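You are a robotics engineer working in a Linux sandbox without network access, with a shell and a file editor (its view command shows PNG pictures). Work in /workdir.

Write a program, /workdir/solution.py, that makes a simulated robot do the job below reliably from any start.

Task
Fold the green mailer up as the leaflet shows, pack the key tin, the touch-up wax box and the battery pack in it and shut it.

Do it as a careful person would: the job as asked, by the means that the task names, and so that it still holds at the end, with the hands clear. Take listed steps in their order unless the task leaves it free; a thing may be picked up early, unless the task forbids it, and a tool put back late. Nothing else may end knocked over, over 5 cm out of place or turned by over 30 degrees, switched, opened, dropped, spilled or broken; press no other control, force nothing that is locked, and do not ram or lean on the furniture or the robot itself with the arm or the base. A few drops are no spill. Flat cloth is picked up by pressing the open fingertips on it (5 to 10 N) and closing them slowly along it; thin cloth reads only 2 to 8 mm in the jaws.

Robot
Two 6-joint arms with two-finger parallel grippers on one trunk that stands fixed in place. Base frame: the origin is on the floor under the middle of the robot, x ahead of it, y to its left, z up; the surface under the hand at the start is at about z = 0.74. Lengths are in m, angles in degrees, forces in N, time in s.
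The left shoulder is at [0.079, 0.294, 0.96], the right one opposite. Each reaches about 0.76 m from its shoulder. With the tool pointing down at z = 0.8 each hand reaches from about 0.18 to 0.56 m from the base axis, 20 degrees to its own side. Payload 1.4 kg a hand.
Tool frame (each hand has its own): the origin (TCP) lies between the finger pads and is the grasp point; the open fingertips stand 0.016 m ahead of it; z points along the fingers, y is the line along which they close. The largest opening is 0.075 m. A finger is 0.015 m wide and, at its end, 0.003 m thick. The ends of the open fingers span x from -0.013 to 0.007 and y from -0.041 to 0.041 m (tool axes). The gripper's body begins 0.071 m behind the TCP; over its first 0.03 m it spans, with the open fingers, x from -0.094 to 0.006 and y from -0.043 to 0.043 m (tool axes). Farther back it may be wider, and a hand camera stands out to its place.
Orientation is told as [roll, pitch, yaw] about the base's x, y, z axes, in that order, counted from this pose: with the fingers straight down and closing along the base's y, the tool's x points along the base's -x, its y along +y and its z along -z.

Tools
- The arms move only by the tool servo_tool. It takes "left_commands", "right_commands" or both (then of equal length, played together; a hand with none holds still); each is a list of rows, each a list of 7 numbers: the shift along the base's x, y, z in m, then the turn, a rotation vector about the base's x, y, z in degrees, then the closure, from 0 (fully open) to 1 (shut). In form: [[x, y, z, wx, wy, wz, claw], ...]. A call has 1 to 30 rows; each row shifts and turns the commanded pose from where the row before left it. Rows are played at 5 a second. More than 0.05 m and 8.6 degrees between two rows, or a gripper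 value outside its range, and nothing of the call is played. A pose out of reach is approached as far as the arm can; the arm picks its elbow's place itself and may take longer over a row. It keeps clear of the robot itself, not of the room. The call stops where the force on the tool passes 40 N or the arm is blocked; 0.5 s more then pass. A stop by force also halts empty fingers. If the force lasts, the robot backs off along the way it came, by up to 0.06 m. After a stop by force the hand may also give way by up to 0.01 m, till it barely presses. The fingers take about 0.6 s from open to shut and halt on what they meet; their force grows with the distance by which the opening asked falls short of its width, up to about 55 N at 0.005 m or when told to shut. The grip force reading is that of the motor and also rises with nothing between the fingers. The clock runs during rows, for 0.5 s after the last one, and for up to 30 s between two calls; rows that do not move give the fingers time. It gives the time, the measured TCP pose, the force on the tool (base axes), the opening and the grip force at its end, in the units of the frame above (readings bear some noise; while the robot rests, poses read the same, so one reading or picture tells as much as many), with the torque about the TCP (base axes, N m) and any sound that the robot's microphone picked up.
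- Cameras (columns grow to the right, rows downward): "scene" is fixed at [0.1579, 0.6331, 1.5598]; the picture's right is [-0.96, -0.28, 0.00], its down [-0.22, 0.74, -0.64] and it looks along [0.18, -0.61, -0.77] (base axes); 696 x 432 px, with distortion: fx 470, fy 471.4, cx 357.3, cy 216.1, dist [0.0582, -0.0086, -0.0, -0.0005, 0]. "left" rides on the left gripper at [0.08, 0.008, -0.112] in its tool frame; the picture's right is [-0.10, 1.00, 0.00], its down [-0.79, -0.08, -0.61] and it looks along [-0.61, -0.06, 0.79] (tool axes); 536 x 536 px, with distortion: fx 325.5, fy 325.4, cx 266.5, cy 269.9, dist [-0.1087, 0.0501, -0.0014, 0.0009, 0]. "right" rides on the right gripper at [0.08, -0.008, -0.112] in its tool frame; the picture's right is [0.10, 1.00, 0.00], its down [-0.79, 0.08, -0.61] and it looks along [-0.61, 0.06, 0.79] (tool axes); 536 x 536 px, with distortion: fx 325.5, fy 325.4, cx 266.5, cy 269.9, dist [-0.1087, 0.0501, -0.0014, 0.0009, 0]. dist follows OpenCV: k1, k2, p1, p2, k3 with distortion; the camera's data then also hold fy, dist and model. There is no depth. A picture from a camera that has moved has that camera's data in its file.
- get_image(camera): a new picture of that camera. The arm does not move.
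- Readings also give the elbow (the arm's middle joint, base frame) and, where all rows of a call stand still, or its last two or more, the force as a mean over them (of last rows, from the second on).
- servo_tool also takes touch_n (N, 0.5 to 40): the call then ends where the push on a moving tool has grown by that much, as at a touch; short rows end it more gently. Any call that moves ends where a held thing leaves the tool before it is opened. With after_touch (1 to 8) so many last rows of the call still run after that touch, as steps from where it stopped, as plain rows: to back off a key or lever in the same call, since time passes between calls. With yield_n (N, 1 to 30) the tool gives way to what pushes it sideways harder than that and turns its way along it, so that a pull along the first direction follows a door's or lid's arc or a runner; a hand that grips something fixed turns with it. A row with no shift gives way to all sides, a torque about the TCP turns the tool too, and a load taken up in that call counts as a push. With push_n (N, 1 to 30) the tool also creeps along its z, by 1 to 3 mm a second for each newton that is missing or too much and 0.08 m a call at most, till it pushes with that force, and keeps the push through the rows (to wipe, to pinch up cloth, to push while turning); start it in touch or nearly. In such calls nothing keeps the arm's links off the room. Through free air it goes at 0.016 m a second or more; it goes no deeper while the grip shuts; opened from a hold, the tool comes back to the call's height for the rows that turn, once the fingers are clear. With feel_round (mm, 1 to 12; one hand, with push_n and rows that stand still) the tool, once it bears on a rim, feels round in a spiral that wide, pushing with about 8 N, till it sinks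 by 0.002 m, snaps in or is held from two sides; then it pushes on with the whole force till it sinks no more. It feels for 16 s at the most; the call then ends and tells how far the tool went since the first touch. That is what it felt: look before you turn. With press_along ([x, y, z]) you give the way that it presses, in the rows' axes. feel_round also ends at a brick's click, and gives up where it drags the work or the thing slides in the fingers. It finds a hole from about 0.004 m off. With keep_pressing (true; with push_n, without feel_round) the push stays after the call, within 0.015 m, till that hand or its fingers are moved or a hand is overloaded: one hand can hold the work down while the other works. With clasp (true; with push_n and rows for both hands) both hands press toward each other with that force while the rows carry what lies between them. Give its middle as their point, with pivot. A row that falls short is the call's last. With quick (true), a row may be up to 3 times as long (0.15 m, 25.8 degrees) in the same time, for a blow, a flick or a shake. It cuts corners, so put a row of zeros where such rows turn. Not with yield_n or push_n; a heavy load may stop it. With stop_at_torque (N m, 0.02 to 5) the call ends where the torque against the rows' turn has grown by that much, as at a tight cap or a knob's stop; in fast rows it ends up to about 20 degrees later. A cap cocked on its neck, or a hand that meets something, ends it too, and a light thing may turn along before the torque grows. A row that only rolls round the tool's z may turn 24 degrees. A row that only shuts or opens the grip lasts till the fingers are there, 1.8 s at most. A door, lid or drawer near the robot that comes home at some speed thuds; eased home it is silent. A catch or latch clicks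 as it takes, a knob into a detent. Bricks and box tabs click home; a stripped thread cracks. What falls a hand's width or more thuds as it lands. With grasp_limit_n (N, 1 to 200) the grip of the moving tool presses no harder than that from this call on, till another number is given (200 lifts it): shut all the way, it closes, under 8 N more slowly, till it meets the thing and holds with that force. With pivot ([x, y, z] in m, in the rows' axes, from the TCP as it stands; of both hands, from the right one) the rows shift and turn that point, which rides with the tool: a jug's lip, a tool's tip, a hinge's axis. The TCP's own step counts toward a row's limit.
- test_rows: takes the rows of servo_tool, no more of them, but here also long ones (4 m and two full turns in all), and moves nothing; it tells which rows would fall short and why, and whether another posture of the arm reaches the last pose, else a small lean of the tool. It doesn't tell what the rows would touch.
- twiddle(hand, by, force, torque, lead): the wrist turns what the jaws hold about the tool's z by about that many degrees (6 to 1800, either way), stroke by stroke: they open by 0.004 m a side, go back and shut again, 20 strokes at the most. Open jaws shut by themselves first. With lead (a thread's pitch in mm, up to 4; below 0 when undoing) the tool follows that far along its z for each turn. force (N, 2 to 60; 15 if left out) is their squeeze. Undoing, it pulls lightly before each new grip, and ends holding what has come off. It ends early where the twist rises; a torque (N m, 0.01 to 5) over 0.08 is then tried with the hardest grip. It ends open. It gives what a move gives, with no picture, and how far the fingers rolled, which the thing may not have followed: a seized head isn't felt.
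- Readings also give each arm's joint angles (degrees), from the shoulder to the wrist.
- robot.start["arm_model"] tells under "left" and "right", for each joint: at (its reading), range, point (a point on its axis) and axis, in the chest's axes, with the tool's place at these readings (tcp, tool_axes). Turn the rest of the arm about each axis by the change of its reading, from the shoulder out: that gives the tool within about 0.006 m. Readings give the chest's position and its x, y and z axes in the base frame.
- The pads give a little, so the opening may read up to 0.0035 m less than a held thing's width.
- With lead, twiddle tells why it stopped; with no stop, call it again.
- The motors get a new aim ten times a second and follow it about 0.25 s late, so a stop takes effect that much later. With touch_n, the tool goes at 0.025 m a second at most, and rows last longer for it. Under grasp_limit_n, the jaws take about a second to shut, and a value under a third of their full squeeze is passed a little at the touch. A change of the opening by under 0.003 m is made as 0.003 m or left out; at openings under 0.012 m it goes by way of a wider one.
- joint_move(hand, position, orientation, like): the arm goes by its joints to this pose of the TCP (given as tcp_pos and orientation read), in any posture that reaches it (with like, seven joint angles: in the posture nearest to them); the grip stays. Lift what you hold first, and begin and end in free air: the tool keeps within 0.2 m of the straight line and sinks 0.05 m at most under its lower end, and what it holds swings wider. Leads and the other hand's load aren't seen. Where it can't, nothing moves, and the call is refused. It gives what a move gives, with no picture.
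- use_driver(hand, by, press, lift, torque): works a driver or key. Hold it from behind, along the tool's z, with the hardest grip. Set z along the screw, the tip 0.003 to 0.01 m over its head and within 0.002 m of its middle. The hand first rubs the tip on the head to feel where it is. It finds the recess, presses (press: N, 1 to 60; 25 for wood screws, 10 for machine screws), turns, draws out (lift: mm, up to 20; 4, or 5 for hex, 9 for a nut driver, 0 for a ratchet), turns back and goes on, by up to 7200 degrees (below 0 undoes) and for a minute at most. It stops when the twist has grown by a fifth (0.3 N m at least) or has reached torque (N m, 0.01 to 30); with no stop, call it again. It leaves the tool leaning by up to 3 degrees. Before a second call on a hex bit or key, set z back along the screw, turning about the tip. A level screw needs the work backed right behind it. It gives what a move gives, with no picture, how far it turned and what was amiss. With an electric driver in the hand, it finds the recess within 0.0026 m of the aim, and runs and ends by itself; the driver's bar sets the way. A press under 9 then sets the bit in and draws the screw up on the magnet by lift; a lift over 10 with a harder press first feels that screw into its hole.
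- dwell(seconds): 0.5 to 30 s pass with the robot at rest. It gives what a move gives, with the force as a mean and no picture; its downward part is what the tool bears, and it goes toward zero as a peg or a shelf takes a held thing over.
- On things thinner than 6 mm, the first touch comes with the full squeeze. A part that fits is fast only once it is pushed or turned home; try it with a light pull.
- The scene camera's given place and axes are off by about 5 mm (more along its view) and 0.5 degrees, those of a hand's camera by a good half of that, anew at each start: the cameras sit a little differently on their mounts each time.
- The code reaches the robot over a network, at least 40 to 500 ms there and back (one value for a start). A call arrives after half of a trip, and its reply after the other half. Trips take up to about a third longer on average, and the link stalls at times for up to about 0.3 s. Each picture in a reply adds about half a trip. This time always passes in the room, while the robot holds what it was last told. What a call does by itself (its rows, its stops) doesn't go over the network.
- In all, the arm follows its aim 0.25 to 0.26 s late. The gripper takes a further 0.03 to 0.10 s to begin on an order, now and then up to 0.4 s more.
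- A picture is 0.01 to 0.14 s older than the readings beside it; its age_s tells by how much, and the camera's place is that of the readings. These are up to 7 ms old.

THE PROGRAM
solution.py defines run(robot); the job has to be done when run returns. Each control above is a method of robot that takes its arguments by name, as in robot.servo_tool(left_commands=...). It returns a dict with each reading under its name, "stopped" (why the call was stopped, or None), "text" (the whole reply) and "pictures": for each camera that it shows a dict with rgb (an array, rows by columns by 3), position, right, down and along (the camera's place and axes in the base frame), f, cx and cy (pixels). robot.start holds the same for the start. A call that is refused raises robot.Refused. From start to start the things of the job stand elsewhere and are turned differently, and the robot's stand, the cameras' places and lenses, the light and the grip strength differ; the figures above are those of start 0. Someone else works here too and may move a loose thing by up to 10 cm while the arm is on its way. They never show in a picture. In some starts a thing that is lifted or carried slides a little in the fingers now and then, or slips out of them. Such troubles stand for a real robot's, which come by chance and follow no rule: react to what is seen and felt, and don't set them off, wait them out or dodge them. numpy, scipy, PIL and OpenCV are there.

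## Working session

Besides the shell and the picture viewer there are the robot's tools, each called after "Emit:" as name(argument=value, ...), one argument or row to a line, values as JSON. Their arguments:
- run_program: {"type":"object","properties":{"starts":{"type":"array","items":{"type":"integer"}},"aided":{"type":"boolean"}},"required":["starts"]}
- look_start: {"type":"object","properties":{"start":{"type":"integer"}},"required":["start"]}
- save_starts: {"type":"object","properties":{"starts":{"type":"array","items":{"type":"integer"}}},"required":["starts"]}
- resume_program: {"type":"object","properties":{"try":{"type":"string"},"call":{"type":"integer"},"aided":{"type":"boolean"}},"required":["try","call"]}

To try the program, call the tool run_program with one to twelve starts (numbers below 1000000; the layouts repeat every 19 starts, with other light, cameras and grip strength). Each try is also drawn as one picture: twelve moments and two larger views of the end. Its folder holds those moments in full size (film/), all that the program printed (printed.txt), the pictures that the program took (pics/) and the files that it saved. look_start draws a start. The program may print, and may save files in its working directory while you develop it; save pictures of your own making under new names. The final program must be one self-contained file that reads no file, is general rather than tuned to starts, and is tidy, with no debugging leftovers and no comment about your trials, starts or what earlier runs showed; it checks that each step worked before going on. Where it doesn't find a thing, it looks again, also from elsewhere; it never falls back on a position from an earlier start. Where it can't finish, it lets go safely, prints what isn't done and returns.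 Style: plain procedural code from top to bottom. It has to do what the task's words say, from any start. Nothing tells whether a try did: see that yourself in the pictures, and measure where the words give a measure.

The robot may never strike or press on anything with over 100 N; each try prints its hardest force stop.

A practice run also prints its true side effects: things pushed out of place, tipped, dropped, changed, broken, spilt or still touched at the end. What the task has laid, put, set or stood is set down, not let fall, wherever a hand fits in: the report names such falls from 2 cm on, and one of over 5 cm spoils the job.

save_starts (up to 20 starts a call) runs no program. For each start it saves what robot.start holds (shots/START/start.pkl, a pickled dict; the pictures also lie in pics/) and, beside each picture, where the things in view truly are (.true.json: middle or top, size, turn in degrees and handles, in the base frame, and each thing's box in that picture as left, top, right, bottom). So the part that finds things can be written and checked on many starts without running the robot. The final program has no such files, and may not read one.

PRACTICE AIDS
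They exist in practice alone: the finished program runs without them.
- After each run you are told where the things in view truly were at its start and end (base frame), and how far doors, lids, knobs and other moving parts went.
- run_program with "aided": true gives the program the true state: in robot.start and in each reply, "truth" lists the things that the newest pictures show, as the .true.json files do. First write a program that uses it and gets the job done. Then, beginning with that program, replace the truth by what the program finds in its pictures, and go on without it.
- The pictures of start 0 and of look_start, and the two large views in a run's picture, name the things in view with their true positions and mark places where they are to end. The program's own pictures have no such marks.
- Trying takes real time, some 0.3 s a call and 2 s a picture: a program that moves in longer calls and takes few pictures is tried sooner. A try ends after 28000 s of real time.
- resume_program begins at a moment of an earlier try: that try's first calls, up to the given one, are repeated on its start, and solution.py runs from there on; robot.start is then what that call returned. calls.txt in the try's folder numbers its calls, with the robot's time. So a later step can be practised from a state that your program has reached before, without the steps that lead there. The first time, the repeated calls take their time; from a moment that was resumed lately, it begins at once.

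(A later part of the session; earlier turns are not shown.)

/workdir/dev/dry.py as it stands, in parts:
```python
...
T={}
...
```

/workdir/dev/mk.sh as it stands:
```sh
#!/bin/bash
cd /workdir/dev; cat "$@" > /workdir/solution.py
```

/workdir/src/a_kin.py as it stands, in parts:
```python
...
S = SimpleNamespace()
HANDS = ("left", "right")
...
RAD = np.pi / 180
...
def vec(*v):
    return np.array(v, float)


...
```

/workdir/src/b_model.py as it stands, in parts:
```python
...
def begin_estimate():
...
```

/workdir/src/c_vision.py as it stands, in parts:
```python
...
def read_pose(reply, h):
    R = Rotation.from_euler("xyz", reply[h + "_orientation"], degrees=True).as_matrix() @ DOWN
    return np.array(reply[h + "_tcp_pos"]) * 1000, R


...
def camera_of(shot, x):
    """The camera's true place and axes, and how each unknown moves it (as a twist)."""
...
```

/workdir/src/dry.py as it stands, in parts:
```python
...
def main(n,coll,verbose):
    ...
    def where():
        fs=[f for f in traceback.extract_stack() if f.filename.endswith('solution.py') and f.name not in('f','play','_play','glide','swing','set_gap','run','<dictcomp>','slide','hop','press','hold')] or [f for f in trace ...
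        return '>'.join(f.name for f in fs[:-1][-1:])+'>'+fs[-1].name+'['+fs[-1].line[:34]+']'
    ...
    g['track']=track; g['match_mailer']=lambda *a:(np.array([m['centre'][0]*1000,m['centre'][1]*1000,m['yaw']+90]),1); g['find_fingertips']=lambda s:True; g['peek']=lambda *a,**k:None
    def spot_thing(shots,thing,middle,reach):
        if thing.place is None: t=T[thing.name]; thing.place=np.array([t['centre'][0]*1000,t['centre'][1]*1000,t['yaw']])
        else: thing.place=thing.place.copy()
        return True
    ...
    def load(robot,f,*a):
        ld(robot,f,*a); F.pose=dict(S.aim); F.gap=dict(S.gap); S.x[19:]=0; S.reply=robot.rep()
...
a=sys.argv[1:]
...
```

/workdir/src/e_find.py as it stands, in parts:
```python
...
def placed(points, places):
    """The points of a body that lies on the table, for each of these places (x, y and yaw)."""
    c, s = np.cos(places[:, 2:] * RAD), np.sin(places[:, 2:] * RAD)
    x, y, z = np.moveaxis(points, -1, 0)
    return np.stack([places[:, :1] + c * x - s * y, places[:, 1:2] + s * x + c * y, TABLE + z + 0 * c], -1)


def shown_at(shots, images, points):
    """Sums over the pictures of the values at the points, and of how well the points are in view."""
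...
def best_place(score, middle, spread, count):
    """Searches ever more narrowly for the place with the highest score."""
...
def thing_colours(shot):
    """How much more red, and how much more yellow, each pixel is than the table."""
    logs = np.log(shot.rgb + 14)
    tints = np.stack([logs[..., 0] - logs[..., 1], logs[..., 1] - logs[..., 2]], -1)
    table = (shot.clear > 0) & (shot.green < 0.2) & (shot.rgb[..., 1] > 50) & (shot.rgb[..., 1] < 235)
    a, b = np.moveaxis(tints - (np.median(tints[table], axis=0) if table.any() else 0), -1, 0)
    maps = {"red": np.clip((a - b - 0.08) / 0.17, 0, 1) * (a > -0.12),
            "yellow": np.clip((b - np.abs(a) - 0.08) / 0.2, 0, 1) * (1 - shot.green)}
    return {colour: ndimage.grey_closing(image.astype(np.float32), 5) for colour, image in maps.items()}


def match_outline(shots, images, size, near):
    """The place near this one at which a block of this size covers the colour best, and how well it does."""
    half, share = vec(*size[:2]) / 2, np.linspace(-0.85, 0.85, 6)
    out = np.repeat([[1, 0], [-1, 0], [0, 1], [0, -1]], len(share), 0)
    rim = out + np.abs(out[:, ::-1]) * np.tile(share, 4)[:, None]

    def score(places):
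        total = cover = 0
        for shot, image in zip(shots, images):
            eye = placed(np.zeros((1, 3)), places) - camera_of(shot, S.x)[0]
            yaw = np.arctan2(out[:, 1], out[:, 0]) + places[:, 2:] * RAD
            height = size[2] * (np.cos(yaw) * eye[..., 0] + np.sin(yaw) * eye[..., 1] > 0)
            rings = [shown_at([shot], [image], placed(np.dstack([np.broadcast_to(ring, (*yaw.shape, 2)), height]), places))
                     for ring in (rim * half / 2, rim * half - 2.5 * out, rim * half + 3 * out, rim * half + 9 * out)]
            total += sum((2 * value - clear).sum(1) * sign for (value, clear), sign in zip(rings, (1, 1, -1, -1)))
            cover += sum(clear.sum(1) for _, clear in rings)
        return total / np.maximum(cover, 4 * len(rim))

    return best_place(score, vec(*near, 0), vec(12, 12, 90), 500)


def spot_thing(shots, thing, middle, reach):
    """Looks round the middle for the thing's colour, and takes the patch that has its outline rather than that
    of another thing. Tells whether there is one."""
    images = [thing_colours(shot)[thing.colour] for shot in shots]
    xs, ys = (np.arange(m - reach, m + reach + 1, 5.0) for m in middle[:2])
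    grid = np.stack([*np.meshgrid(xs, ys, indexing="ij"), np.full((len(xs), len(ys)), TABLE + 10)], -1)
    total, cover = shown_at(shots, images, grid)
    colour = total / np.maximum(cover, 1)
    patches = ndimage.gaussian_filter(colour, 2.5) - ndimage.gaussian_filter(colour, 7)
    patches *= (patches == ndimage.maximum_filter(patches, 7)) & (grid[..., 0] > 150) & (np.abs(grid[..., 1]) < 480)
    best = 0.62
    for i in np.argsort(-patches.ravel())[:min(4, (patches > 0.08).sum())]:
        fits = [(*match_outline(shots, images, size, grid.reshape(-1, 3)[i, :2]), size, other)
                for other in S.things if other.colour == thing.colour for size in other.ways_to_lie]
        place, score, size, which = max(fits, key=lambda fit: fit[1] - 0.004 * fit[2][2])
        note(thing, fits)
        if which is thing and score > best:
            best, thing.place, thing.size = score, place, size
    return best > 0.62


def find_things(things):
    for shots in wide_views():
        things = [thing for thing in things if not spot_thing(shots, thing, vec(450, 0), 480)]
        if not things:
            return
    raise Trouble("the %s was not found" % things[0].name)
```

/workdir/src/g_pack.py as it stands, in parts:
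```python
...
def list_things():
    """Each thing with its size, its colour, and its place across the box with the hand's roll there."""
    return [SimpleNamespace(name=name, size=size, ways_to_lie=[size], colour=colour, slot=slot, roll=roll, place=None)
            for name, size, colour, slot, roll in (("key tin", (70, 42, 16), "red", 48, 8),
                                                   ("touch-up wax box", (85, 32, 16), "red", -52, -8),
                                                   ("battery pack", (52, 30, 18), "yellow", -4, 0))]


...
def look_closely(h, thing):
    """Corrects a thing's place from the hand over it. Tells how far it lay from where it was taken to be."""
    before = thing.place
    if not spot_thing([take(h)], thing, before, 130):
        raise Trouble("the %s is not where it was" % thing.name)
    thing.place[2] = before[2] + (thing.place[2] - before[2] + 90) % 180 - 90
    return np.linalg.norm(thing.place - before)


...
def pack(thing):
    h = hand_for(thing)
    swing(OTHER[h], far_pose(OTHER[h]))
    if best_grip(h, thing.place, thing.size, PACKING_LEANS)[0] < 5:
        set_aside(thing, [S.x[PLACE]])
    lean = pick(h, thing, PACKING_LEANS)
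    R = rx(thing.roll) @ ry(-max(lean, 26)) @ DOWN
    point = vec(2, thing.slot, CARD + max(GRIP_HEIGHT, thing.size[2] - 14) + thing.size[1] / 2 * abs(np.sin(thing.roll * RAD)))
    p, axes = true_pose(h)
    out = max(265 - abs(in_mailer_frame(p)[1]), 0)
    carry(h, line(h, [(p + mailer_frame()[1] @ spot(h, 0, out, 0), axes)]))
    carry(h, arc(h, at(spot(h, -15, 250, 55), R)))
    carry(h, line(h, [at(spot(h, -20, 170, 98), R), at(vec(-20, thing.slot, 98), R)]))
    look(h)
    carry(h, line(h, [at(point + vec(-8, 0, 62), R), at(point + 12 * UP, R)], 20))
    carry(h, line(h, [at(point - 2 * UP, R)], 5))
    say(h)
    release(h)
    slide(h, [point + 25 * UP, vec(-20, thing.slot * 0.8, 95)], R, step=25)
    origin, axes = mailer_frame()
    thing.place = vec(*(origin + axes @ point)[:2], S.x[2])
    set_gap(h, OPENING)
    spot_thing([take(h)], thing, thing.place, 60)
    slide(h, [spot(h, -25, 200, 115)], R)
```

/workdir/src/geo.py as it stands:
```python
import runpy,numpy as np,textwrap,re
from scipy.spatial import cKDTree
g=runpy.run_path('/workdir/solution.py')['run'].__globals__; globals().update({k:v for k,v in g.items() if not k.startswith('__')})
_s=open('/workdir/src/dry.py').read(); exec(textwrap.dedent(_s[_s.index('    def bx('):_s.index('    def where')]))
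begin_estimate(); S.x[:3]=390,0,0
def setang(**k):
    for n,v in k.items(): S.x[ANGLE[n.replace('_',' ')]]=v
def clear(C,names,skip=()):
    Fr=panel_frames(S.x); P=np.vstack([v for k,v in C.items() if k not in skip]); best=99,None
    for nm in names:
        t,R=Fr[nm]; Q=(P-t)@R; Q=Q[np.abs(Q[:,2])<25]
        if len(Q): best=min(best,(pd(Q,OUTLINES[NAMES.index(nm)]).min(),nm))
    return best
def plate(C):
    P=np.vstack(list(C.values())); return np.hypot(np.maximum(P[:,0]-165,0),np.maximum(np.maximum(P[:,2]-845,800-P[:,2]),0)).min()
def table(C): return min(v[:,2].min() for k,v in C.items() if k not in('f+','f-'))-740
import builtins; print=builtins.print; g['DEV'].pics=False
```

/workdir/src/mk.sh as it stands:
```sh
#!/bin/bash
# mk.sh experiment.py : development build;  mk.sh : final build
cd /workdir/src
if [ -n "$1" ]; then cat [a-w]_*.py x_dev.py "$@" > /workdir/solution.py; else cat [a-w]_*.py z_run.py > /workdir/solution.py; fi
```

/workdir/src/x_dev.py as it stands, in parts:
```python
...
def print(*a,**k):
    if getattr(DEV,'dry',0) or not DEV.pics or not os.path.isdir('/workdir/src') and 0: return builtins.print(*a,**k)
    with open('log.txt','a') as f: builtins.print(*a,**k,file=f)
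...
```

```bash
cd /workdir/src; python3 - <<'E'
s=open('e_find.py').read()
old=s[s.index('def match_outline'):s.index('def spot_thing')]
new='''def match_outline(shots, images, size, near):
    """The place near this one at which a block of this size covers the colour best, and how well it does.
    Its sides count for much, since glare can hide the colour of its top."""
    half, share = vec(*size[:2]) / 2, np.linspace(-0.85, 0.85, 6)
    out = np.repeat([[1, 0], [-1, 0], [0, 1], [0, -1]], len(share), 0)
    edge = out + np.abs(out[:, ::-1]) * np.tile(share, 4)[:, None]
    rim, length = edge * half, np.abs(out[:, ::-1]) @ half

    def score(places):
        sums = np.zeros((3, 2, len(places)))
        for shot, image in zip(shots, images):
            eye = camera_of(shot, S.x)[0] - placed(np.c_[rim, 0 * length], places)
            yaw = np.arctan2(out[:, 1], out[:, 0]) + places[:, 2:] * RAD
            facing = (np.cos(yaw) * eye[..., 0] + np.sin(yaw) * eye[..., 1]) / np.linalg.norm(eye, axis=-1)
            side, top = np.clip(4 * facing - 0.5, 0, 1) * length / 20, size[2] + 0 * facing
            for part, ring, height, weight in (
                    (0, rim, top / 4, side), (0, rim, top * 0.7, side), (1, rim / 2, top, 1), (1, rim - 2.5 * out, top, 1),
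                    (2, rim + 3 * out, top * (facing < 0), 1), (2, rim + 9 * out, top * (facing < 0), 1)):
                points = placed(np.dstack([np.broadcast_to(ring, (*yaw.shape, 2)), height]), places)
                sums[part] += (np.array(shown_at([shot], [image], points)) * weight).sum(2)
        sides, top, around = sums[:, 0] / np.maximum(sums[:, 1], [[6], [36], [24]])
        sides = np.where(sums[0, 1] < 6, np.maximum(sides, top), sides)
        return 0.45 * sides + 0.55 * top - 1.5 * around

    return best_place(score, vec(*near, 0), vec(16, 16, 90), 700)


'''
s=s.replace(old,new)
s=s.replace('''np.clip((a - b - 0.08) / 0.17, 0, 1)''','''np.clip((a - b - 0.06) / 0.11, 0, 1)''').replace("np.clip((b - np.abs(a) - 0.08) / 0.2, 0, 1)","np.clip((b - np.abs(a) - 0.06) / 0.14, 0, 1)").replace("astype(np.float32), 5)","astype(np.float32), 7 if shot.name in HANDS else 3)")
s=s.replace("(grid[..., 0] > 150) & (np.abs(grid[..., 1]) < 480)","(np.abs(grid[..., 0] - 480) < 320) & (np.abs(grid[..., 1]) < 480)")
s=s.replace("def spot_thing(shots, thing, middle, reach):","def spot_thing(shots, thing, middle, reach, enough):").replace("    best = 0.62\n","    best = enough\n").replace("best > 0.62","best > enough").replace("vec(450, 0), 480)","vec(450, 0), 480, 0.62)")
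open('e_find.py','w').write(s)
s=open('g_pack.py').read()
s=s.replace("before, 130)","before, 130, 0.45)").replace("thing.place, 60)","thing.place, 60, 0.45)")
open('g_pack.py','w').write(s)
s=open('dry.py').read()
open('dry.py','w').write(s.replace("def spot_thing(shots,thing,middle,reach):","def spot_thing(shots,thing,*a):"))
E
./mk.sh z_run.py; cat > ../dev/thing_test.py <<'E'
import sys,time; sys.path.insert(0,'/workdir/src')
from geo import *
import json,pickle
L=[]; g['note']=lambda th,fits:L.append(fits)
def test(shots,T,off,tag,near=None):
    s=tag
    for th in S.things:
        if near and th.name!=near: continue
        L.clear(); c=np.array(T[th.name]['centre'][:2])*1000+off; ok=spot_thing(shots,th,c if near else vec(450,0),130 if near else 480,.3)
        mine=[f for fits in L for f in fits if f[3] is th and f[1]==max(a[1] for a in fits)]
        good=[f for f in mine if np.linalg.norm(f[0][:2]-c)<25]; bad=sorted([f[1] for f in mine if np.linalg.norm(f[0][:2]-c)>=25])[::-1]
        riv=[a[1] for fits in L for a in fits if a[3] is not th and np.linalg.norm(a[0][:2]-c)<25]
        s+=' | '+(f"{good[0][1]:.2f} e{np.linalg.norm(good[0][0][:2]-c):.0f},{(good[0][0][2]-T[th.name]['yaw']+90)%180-90:.0f}" if good else 'miss')+''.join(f' r{r:.2f}' for r in riv[:1])+''.join(f' x{b:.2f}' for b in bad[:1] if b>.3)
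    print(s)
for n in range(19):
    st=pickle.load(open(f'/workdir/shots/{n}/start.pkl','rb')); T={}
    for c in ['scene','left','right']:
        for t in json.load(open(f'/workdir/shots/{n}/pics/000_{c}.true.json'))['things']: T[t['name']]=t
    begin_estimate(); S.things=list_things(); S.reply=st; shots=[g['_make'](st,c) for c in ('scene','left','right')]; m=T['green mailer']
    S.x[:3]=m['centre'][0]*1000,m['centre'][1]*1000,m['yaw']+90; S.cov[:3,:3]=np.eye(3)*.5; g['_track'](shots)
    test(shots,T,0,f'{n:2d}')
for run,sv,f,nm,c,yaw in (('059_start18','c56','039_right',1,(470,-107),175),('059_start18','c56','049_right',1,(507,-167),178),('059_start18','c56','067_right',2,(473,-234),179),('059_start3','c57','055_right',1,(516,-223),2)):
    S.__dict__.update(pickle.load(open(f'/workdir/runs/{run}/{sv}.pkl','rb'))); S.things=list_things(); d=json.load(open(f'/workdir/runs/{run}/pics/{f}.json')); d['rgb']=cv2.imread(f'/workdir/runs/{run}/pics/{f}.png')[...,::-1].copy()
    d={**S.reply['pictures']['right'],**d} if 'right' in S.reply.get('pictures',{}) else d
    log=pickle.load(open(f'/workdir/runs/{run}/log.pkl','rb')); S.reply=min((l[1] for l in log),key=lambda r:np.linalg.norm(read_pose(r,'right')[0]+read_pose(r,'right')[1]@[80,-8,-112]-np.array(d['position'])*1000))
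    th=S.things[nm]; test([g['_make']({'pictures':{'right':d}},'right')],{th.name:dict(centre=np.array(c)/1000,yaw=yaw)},np.array([11,9] if '18' in run else [-2,-12]),f,th.name)
E
python3 ../dev/thing_test.py
```

```text
 0 | 0.99 e1,0 r0.71 | 0.94 e2,-2 r0.72 | 1.00 e1,-1
 1 | 0.99 e1,0 r0.66 | 0.84 e2,2 r0.60 | 0.80 e1,3
 2 | 0.87 e3,-2 r0.62 | 0.82 e3,-0 r0.41 | 0.87 e2,2
 3 | 0.99 e1,-0 r0.70 | 0.93 e3,1 r0.74 | 0.57 e4,5
 4 | 0.99 e3,1 r0.69 | 0.80 e3,3 r0.62 | 0.88 e2,1
 5 | 0.97 e1,-1 r0.64 | 0.96 e2,-2 r0.59 | 0.88 e3,-0
 6 | 0.97 e3,0 r0.68 | 0.87 e2,0 r0.61 | 0.93 e3,0
 7 | 0.98 e3,1 r0.78 | 0.85 e1,-0 r0.52 | 0.93 e1,1
 8 | 0.94 e2,0 r0.63 | 0.86 e0,-2 r0.55 | 0.62 e4,-4
 9 | 0.98 e0,-1 r0.67 | 0.89 e1,-3 r0.59 | 0.99 e1,1
10 | 0.95 e0,1 r0.69 | 0.95 e1,1 r0.51 | 0.58 e2,0
11 | 0.97 e1,-1 r0.63 | 0.86 e3,-1 r0.61 | 0.75 e2,-0
12 | 0.98 e2,-1 r0.57 | 0.88 e4,-2 r0.66 | 0.92 e1,-3
13 | 0.96 e2,1 r0.59 | 0.93 e2,0 r0.62 | 0.79 e1,1
14 | 0.98 e1,-0 r0.69 | 0.75 e1,-2 r0.52 | 0.97 e1,-1
15 | 0.94 e2,-1 r0.61 | 0.93 e1,-1 r0.60 | 0.95 e1,-1 x0.32
16 | 0.33 e14,42 r0.41 | 0.80 e3,-1 r0.47 x0.41 | 0.88 e2,1
17 | 0.92 e2,-1 r0.66 | 0.94 e1,1 r0.60 | 0.98 e2,-0
18 | 0.98 e3,1 r0.81 | 0.98 e2,1 r0.59 | 0.80 e3,-1
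039_right | 0.92 e2,1 r0.63
049_right | 0.89 e3,2 r0.63
067_right | 0.63 e2,3
055_right | 0.92 e1,-0 r0.58
```

```bash
cd /workdir; ls; wc -l src/*.py; cat mk.sh; cat src/a_kin.py src/b_model.py
```

```text
dev
old
pics
runs
shots
solution.py
src
start0
v
  126 src/a_kin.py
  156 src/b_model.py
  256 src/c_vision.py
  167 src/d_motion.py
  136 src/dry.py
   24 src/dry_hooks.py
   22 src/e9.py
  189 src/e_find.py
  423 src/f_fold.py
  196 src/g_pack.py
   17 src/geo.py
  128 src/h_close.py
   21 src/t1.py
    6 src/t9.py
   86 src/x_dev.py
  132 src/z_run.py
 2085 total
"""Folds the green mailer, packs the three things in it and shuts it.

Lengths are in mm and angles in degrees; metres appear only in the robot's calls.
The mailer's frame has its origin under the middle of its base, x toward the lid, y to the left.
"""
import re
from types import SimpleNamespace

import cv2
import numpy as np
from scipy import ndimage
from scipy.spatial import ConvexHull
from scipy.spatial.transform import Rotation

S = SimpleNamespace()

HANDS = ("left", "right")
SIDE = {"left": 1, "right": -1}
OTHER = {"left": "right", "right": "left"}
TABLE = 740.0
DOWN = np.diag([-1.0, 1.0, -1.0])
UP = np.array([0.0, 0.0, 1.0])
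TIP = np.array([0.0, 0.0, 16.0])
OPENING = 75.0
RAD = np.pi / 180


class Trouble(Exception):
    pass


# ---------------------------------------------------------------- rotations and arms

def vec(*v):
    return np.array(v, float)


def unit(v):
    return np.asarray(v, float) / np.linalg.norm(v)


def turn(w):
    """Matrix of the rotation vector w."""
    return cv2.Rodrigues(np.asarray(w, float) * RAD)[0]


def turn_of(R):
    return Rotation.from_matrix(R).as_rotvec(degrees=True)


def rx(a):
    return turn([a, 0, 0])


def ry(a):
    return turn([0, a, 0])


def rz(a):
    return turn([0, 0, a])


JOINT_RANGE = np.array([[-148, 173], [-88, 118], [2, 175], [-88, 88], [2, 178], [-118, 118]], float)


def arm_chain(h, q):
    """TCP, tool axes, and a point and the direction of each joint's axis at the angles q."""
    s = SIDE[h]
    points = np.array([[60, 300, 919.1], [80, 300, 960], [80, 300, 1224], [20, 300, 1469],
                       [-19.5, 300, 1543], [20, 264.7, 1543]]) * [1, s, 1]
    axes = np.array([[0, 0, -s], [0, 1, 0], [0, 1, 0], [0, 1, 0], [-s, 0, 0], [0, 1, 0]], float)
    R, t = np.eye(3), np.zeros(3)
    for j in range(6):
        points[j], axes[j] = t + R @ points[j], R @ axes[j]
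        step = turn(axes[j] * q[j])
        R, t = step @ R, points[j] + step @ (t - points[j])
    return t + R @ [64, 133.7 * s, 1543], R @ [[1, 0, 0], [0, 0, -s], [0, s, 0]], points, axes


def arm_pose(h, q):
    return arm_chain(h, q)[:2]


def arm_angles(h, p, R):
    """Joint angles for a tool pose, and how far they are inside the arm's range."""
    mirror = np.diag([1.0, SIDE[h], 1.0])
    R = mirror @ R @ mirror
    wrist = mirror @ p - R @ [44, 0, 166.3] - [60, 300, 960]
    q1 = -np.arctan2(wrist[1], wrist[0]) / RAD
    R = rz(q1) @ R
    q5 = np.arccos(np.clip(-R[1, 2], -1, 1)) / RAD
    pitch = np.arctan2(R[0, 2], R[2, 2]) / RAD % 360
    roll = (ry(pitch) @ rx(-q5)).T @ R @ rx(-90)
    x = np.hypot(*wrist[:2]) - 20 - 74 * np.sin(pitch * RAD)
    z = wrist[2] - 74 * np.cos(pitch * RAD)
    upper, fore = 264.0, np.hypot(60, 245)
    bend = np.arccos(np.clip((x * x + z * z - upper ** 2 - fore ** 2) / (2 * upper * fore), -1, 1))
    q2 = (np.arctan2(x, z) - np.arctan2(fore * np.sin(bend), upper + fore * np.cos(bend))) / RAD
    q3 = (bend + np.arctan2(60, 245)) / RAD
    q = vec(q1, q2, q3, pitch - q2 - q3, q5, np.arctan2(roll[0, 2], roll[0, 0]) / RAD)
    spare = min((q - JOINT_RANGE[:, 0]).min(), (JOINT_RANGE[:, 1] - q).min(), upper + fore - np.hypot(x, z) - 4)
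    return q, spare


def block(x, y, z):
    return np.array([[a, b, c] for a in x for b in y for c in z], float)


def tube(a, b, radius):
    along = unit(b - a)
    u = unit(np.cross(along, [0.3, 0.5, 0.8]))
    ring = [np.cos(t) * u + np.sin(t) * np.cross(along, u) for t in np.arange(10) * np.pi / 5]
    return np.vstack([a + (b - a) * k + radius * np.array(ring) for k in np.linspace(0, 1, 6)])


def arm_parts(h, q, gap):
    """Convex point sets that cover the fingers, the gripper and the arm."""
    p, R, points, axes = arm_chain(h, q)
    parts = [np.vstack([block((back, 6), (s * gap / 2, s * (gap / 2 + thick)), (z,))
                        for z, back, thick in ((16, -6, 2), (-40, -50, 21), (-66, -94, 28))]) for s in (1, -1)]
    parts += [block((-94, 6), (-45, 45), (-101, -66)), tube(vec(-44, 0, -100), vec(-44, 0, -200), 33),
              block((-14, 40, 102), (-20, 20), (-136, -108))]
    wrist = p - R @ [44, 0, 166.3]
    return [part @ R.T + p for part in parts] + [
        tube(wrist - 35 * SIDE[h] * axes[4], wrist + 90 * SIDE[h] * axes[4], 34), tube(wrist, points[3], 42),
        tube(points[3], points[2], 50), tube(points[2], points[1], 50)]


# ---------------------------------------------------------------- the mailer

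CARD = 2.8
HALF_CARD = CARD / 2


def cut_out():
    """Each panel as its parent, a point and the direction of its hinge, and its outline in the flat blank."""
    def mirrored(points):
        return [(x, -y) for x, y in points[::-1]]

    def whole(points):
        return points + mirrored(points)

    panels = {
        "base": (None, None, None, whole([(-59, 98.3), (59, 98.3)])),
        "front": ("base", (-59, 0), (0, 1), whole([(-121.8, 10), (-121.8, 95.1), (-59, 95.1)])),
        "back": ("base", (59, 0), (0, -1), whole([(59, 95.1), (119.5, 95.1), (122.1, 88)])),
        "lid": ("back", (122.1, 0), (0, -1), whole([(122.1, 87.2), (236.3, 87.2)])),
        "flap": ("lid", (236.3, 0), (0, -1),
                 whole([(236.3, 82.5), (273, 82.5), (283, 79.5), (290.2, 71.7), (293, 62)]))}
    ear = [(63, 95.1), (63, 147), (66, 150), (104, 150), (117.7, 124), (119.7, 95.1)]
    wing = [(123.5, 87.2), (129, 105), (141, 120), (157, 132.3), (173, 141.1), (210, 141.1), (228.6, 87.2)]
    for h, s in SIDE.items():
        for name, parent, outline in (
                ("front ear", "front", [(-x, y) for x, y in ear[::-1]]),
                ("back ear", "back", ear),
                ("outer", "base", [(-59.5, 98.3), (-59.5, 161.4), (59.5, 161.4), (59.5, 98.3)]),
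                ("top", h + " outer", [(-56, 161.4), (-55.6, 168.2), (55.6, 168.2), (56, 161.4)]),
                ("inner", h + " top", [(-55.6, 168.2), (-52.5, 229.6), (52.5, 229.6), (55.6, 168.2)]),
                ("wing", "lid", wing)):
            panels[h + " " + name] = (parent, (0, s * outline[0][1]), (s, 0), outline if s > 0 else mirrored(outline))
    return panels


PANELS = cut_out()
NAMES = list(PANELS)
OUTLINES = [np.array(PANELS[name][3], float) for name in NAMES]


def lineage(name):
    return [] if name is None else [name] + lineage(PANELS[name][0])


CARRIES = np.array([[a in lineage(b) for b in NAMES] for a in NAMES])


def inside(points, outline, margin=0.0):
    """Which points lie within a convex outline, by at least the margin."""
    sides = np.roll(outline, -1, 0) - outline
    sides = sides / np.linalg.norm(sides, axis=1)[:, None]
    d = points[..., None, :] - outline
    return (d[..., 0] * sides[:, 1] - d[..., 1] * sides[:, 0] >= margin).all(-1)


def outline_marks():
    """Points along all outlines: place, outward direction, panel, and the hinge they lie on (0 on a cut edge)."""
    marks = []
    for i, outline in enumerate(OUTLINES):
        for a, b in zip(outline, np.roll(outline, -1, 0)):
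            length = np.linalg.norm(b - a)
            count = int((length - 3) / 4)
            for k in range(count):
                t = (b - a) / length
                p, out = a + t * (1.5 + (length - 3) * (k + 0.5) / count), vec(-t[1], t[0])
                beyond = [j for j, other in enumerate(OUTLINES) if j != i and inside(p + out, other)]
                notch = p[0] < -120 and abs(p[1]) < 10
                tab = abs(p[1]) > 229 and 18 < abs(p[0]) < 42
                if not (notch or tab):
                    marks.append((*p, *out, i, max(i, beyond[0]) if beyond else 0))
    marks = np.array(marks)
    return marks[:, :2], marks[:, 2:4], marks[:, 4].astype(int), marks[:, 5].astype(int)


MARK_AT, MARK_OUT, MARK_PANEL, MARK_HINGE = outline_marks()

# The estimate holds the mailer's place, its hinge angles and the errors of the arms and the cameras.
PLACE = np.arange(3)
ANGLE = {name: 2 + i for i, name in enumerate(NAMES) if i}
OFFSET = {"left": 19 + np.arange(6), "right": 25 + np.arange(6)}
SAG = {"left": 31 + np.arange(6), "right": 37 + np.arange(6)}
MOUNT = {"left": 43 + np.arange(6), "right": 49 + np.arange(6), "scene": 55 + np.arange(6)}
SAG_SPREAD = vec(0.25, 0.3, 0.35, 0.5, 0.4, 0.5)


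def begin_estimate():
    spread = np.full(61, 0.15)
    spread[PLACE] = 20, 20, 5
    for h in HANDS:
        spread[OFFSET[h]] = 1, 0.8, 1, 2.5, 1.4, 2
        spread[SAG[h]] = SAG_SPREAD
        spread[MOUNT[h]] = 0.25, 0.25, 0.25, 2, 2, 2
    spread[MOUNT["scene"]] = 0.4, 0.4, 0.4, 4, 4, 6
    S.x, S.cov = np.zeros(61), np.diag(spread ** 2)
    S.seen_at = {h: np.zeros(6) for h in HANDS}


def angle(name):
    return S.x[ANGLE[name]]


def expect(name, value, spread):
    i = ANGLE[name]
    S.x[i] = value
    S.cov[i, :] = S.cov[:, i] = 0
    S.cov[i, i] = spread ** 2


def may_have_moved(shift, yaw):
    S.cov[PLACE, PLACE] += vec(shift, shift, yaw) ** 2


def may_have_bent(spread, *names):
    i = [ANGLE[name] for name in names]
    S.cov[i, i] += spread ** 2


def mailer_frame(x=None):
    x = S.x if x is None else x
    return vec(x[0], x[1], TABLE), rz(x[2])


def in_mailer_frame(points):
    origin, axes = mailer_frame()
    return (points - origin) @ axes


def panel_frames(x):
    """Origin and axes of each panel's mid-plane in the base frame, for points given as in the flat blank."""
    origin, R = mailer_frame(x)
    frames = {"base": (origin + [0, 0, HALF_CARD], R)}
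    for name in NAMES[1:]:
        parent, point, axis, _ = PANELS[name]
        t, R = frames[parent]
        fold, point = turn(vec(*axis, 0) * x[ANGLE[name]]), vec(*point, 0)
        frames[name] = t + R @ (point - fold @ point), R @ fold
    return frames


def on_panel(name, point, angles=None):
    """Where a point of a panel is in the mailer's frame, with some of the hinges set to other angles."""
    x = S.x.copy()
    x[PLACE] = 0
    for hinge, value in (angles or {}).items():
        x[ANGLE[hinge]] = value
    t, R = panel_frames(x)[name]
    return t + R @ np.asarray(point, float) - [0, 0, TABLE]


def card_points(x, spacing):
    """Points spread evenly over the whole mailer, in the base frame."""
    grid = block(np.arange(-118, 293, spacing), np.arange(-226 // spacing + 1, 226 // spacing + 1) * spacing, (0,))
    return np.vstack([t + grid[inside(grid[:, :2], outline)] @ R.T
                      for (t, R), outline in zip(panel_frames(x).values(), OUTLINES)])cat: mk.sh: No such file or directory
```

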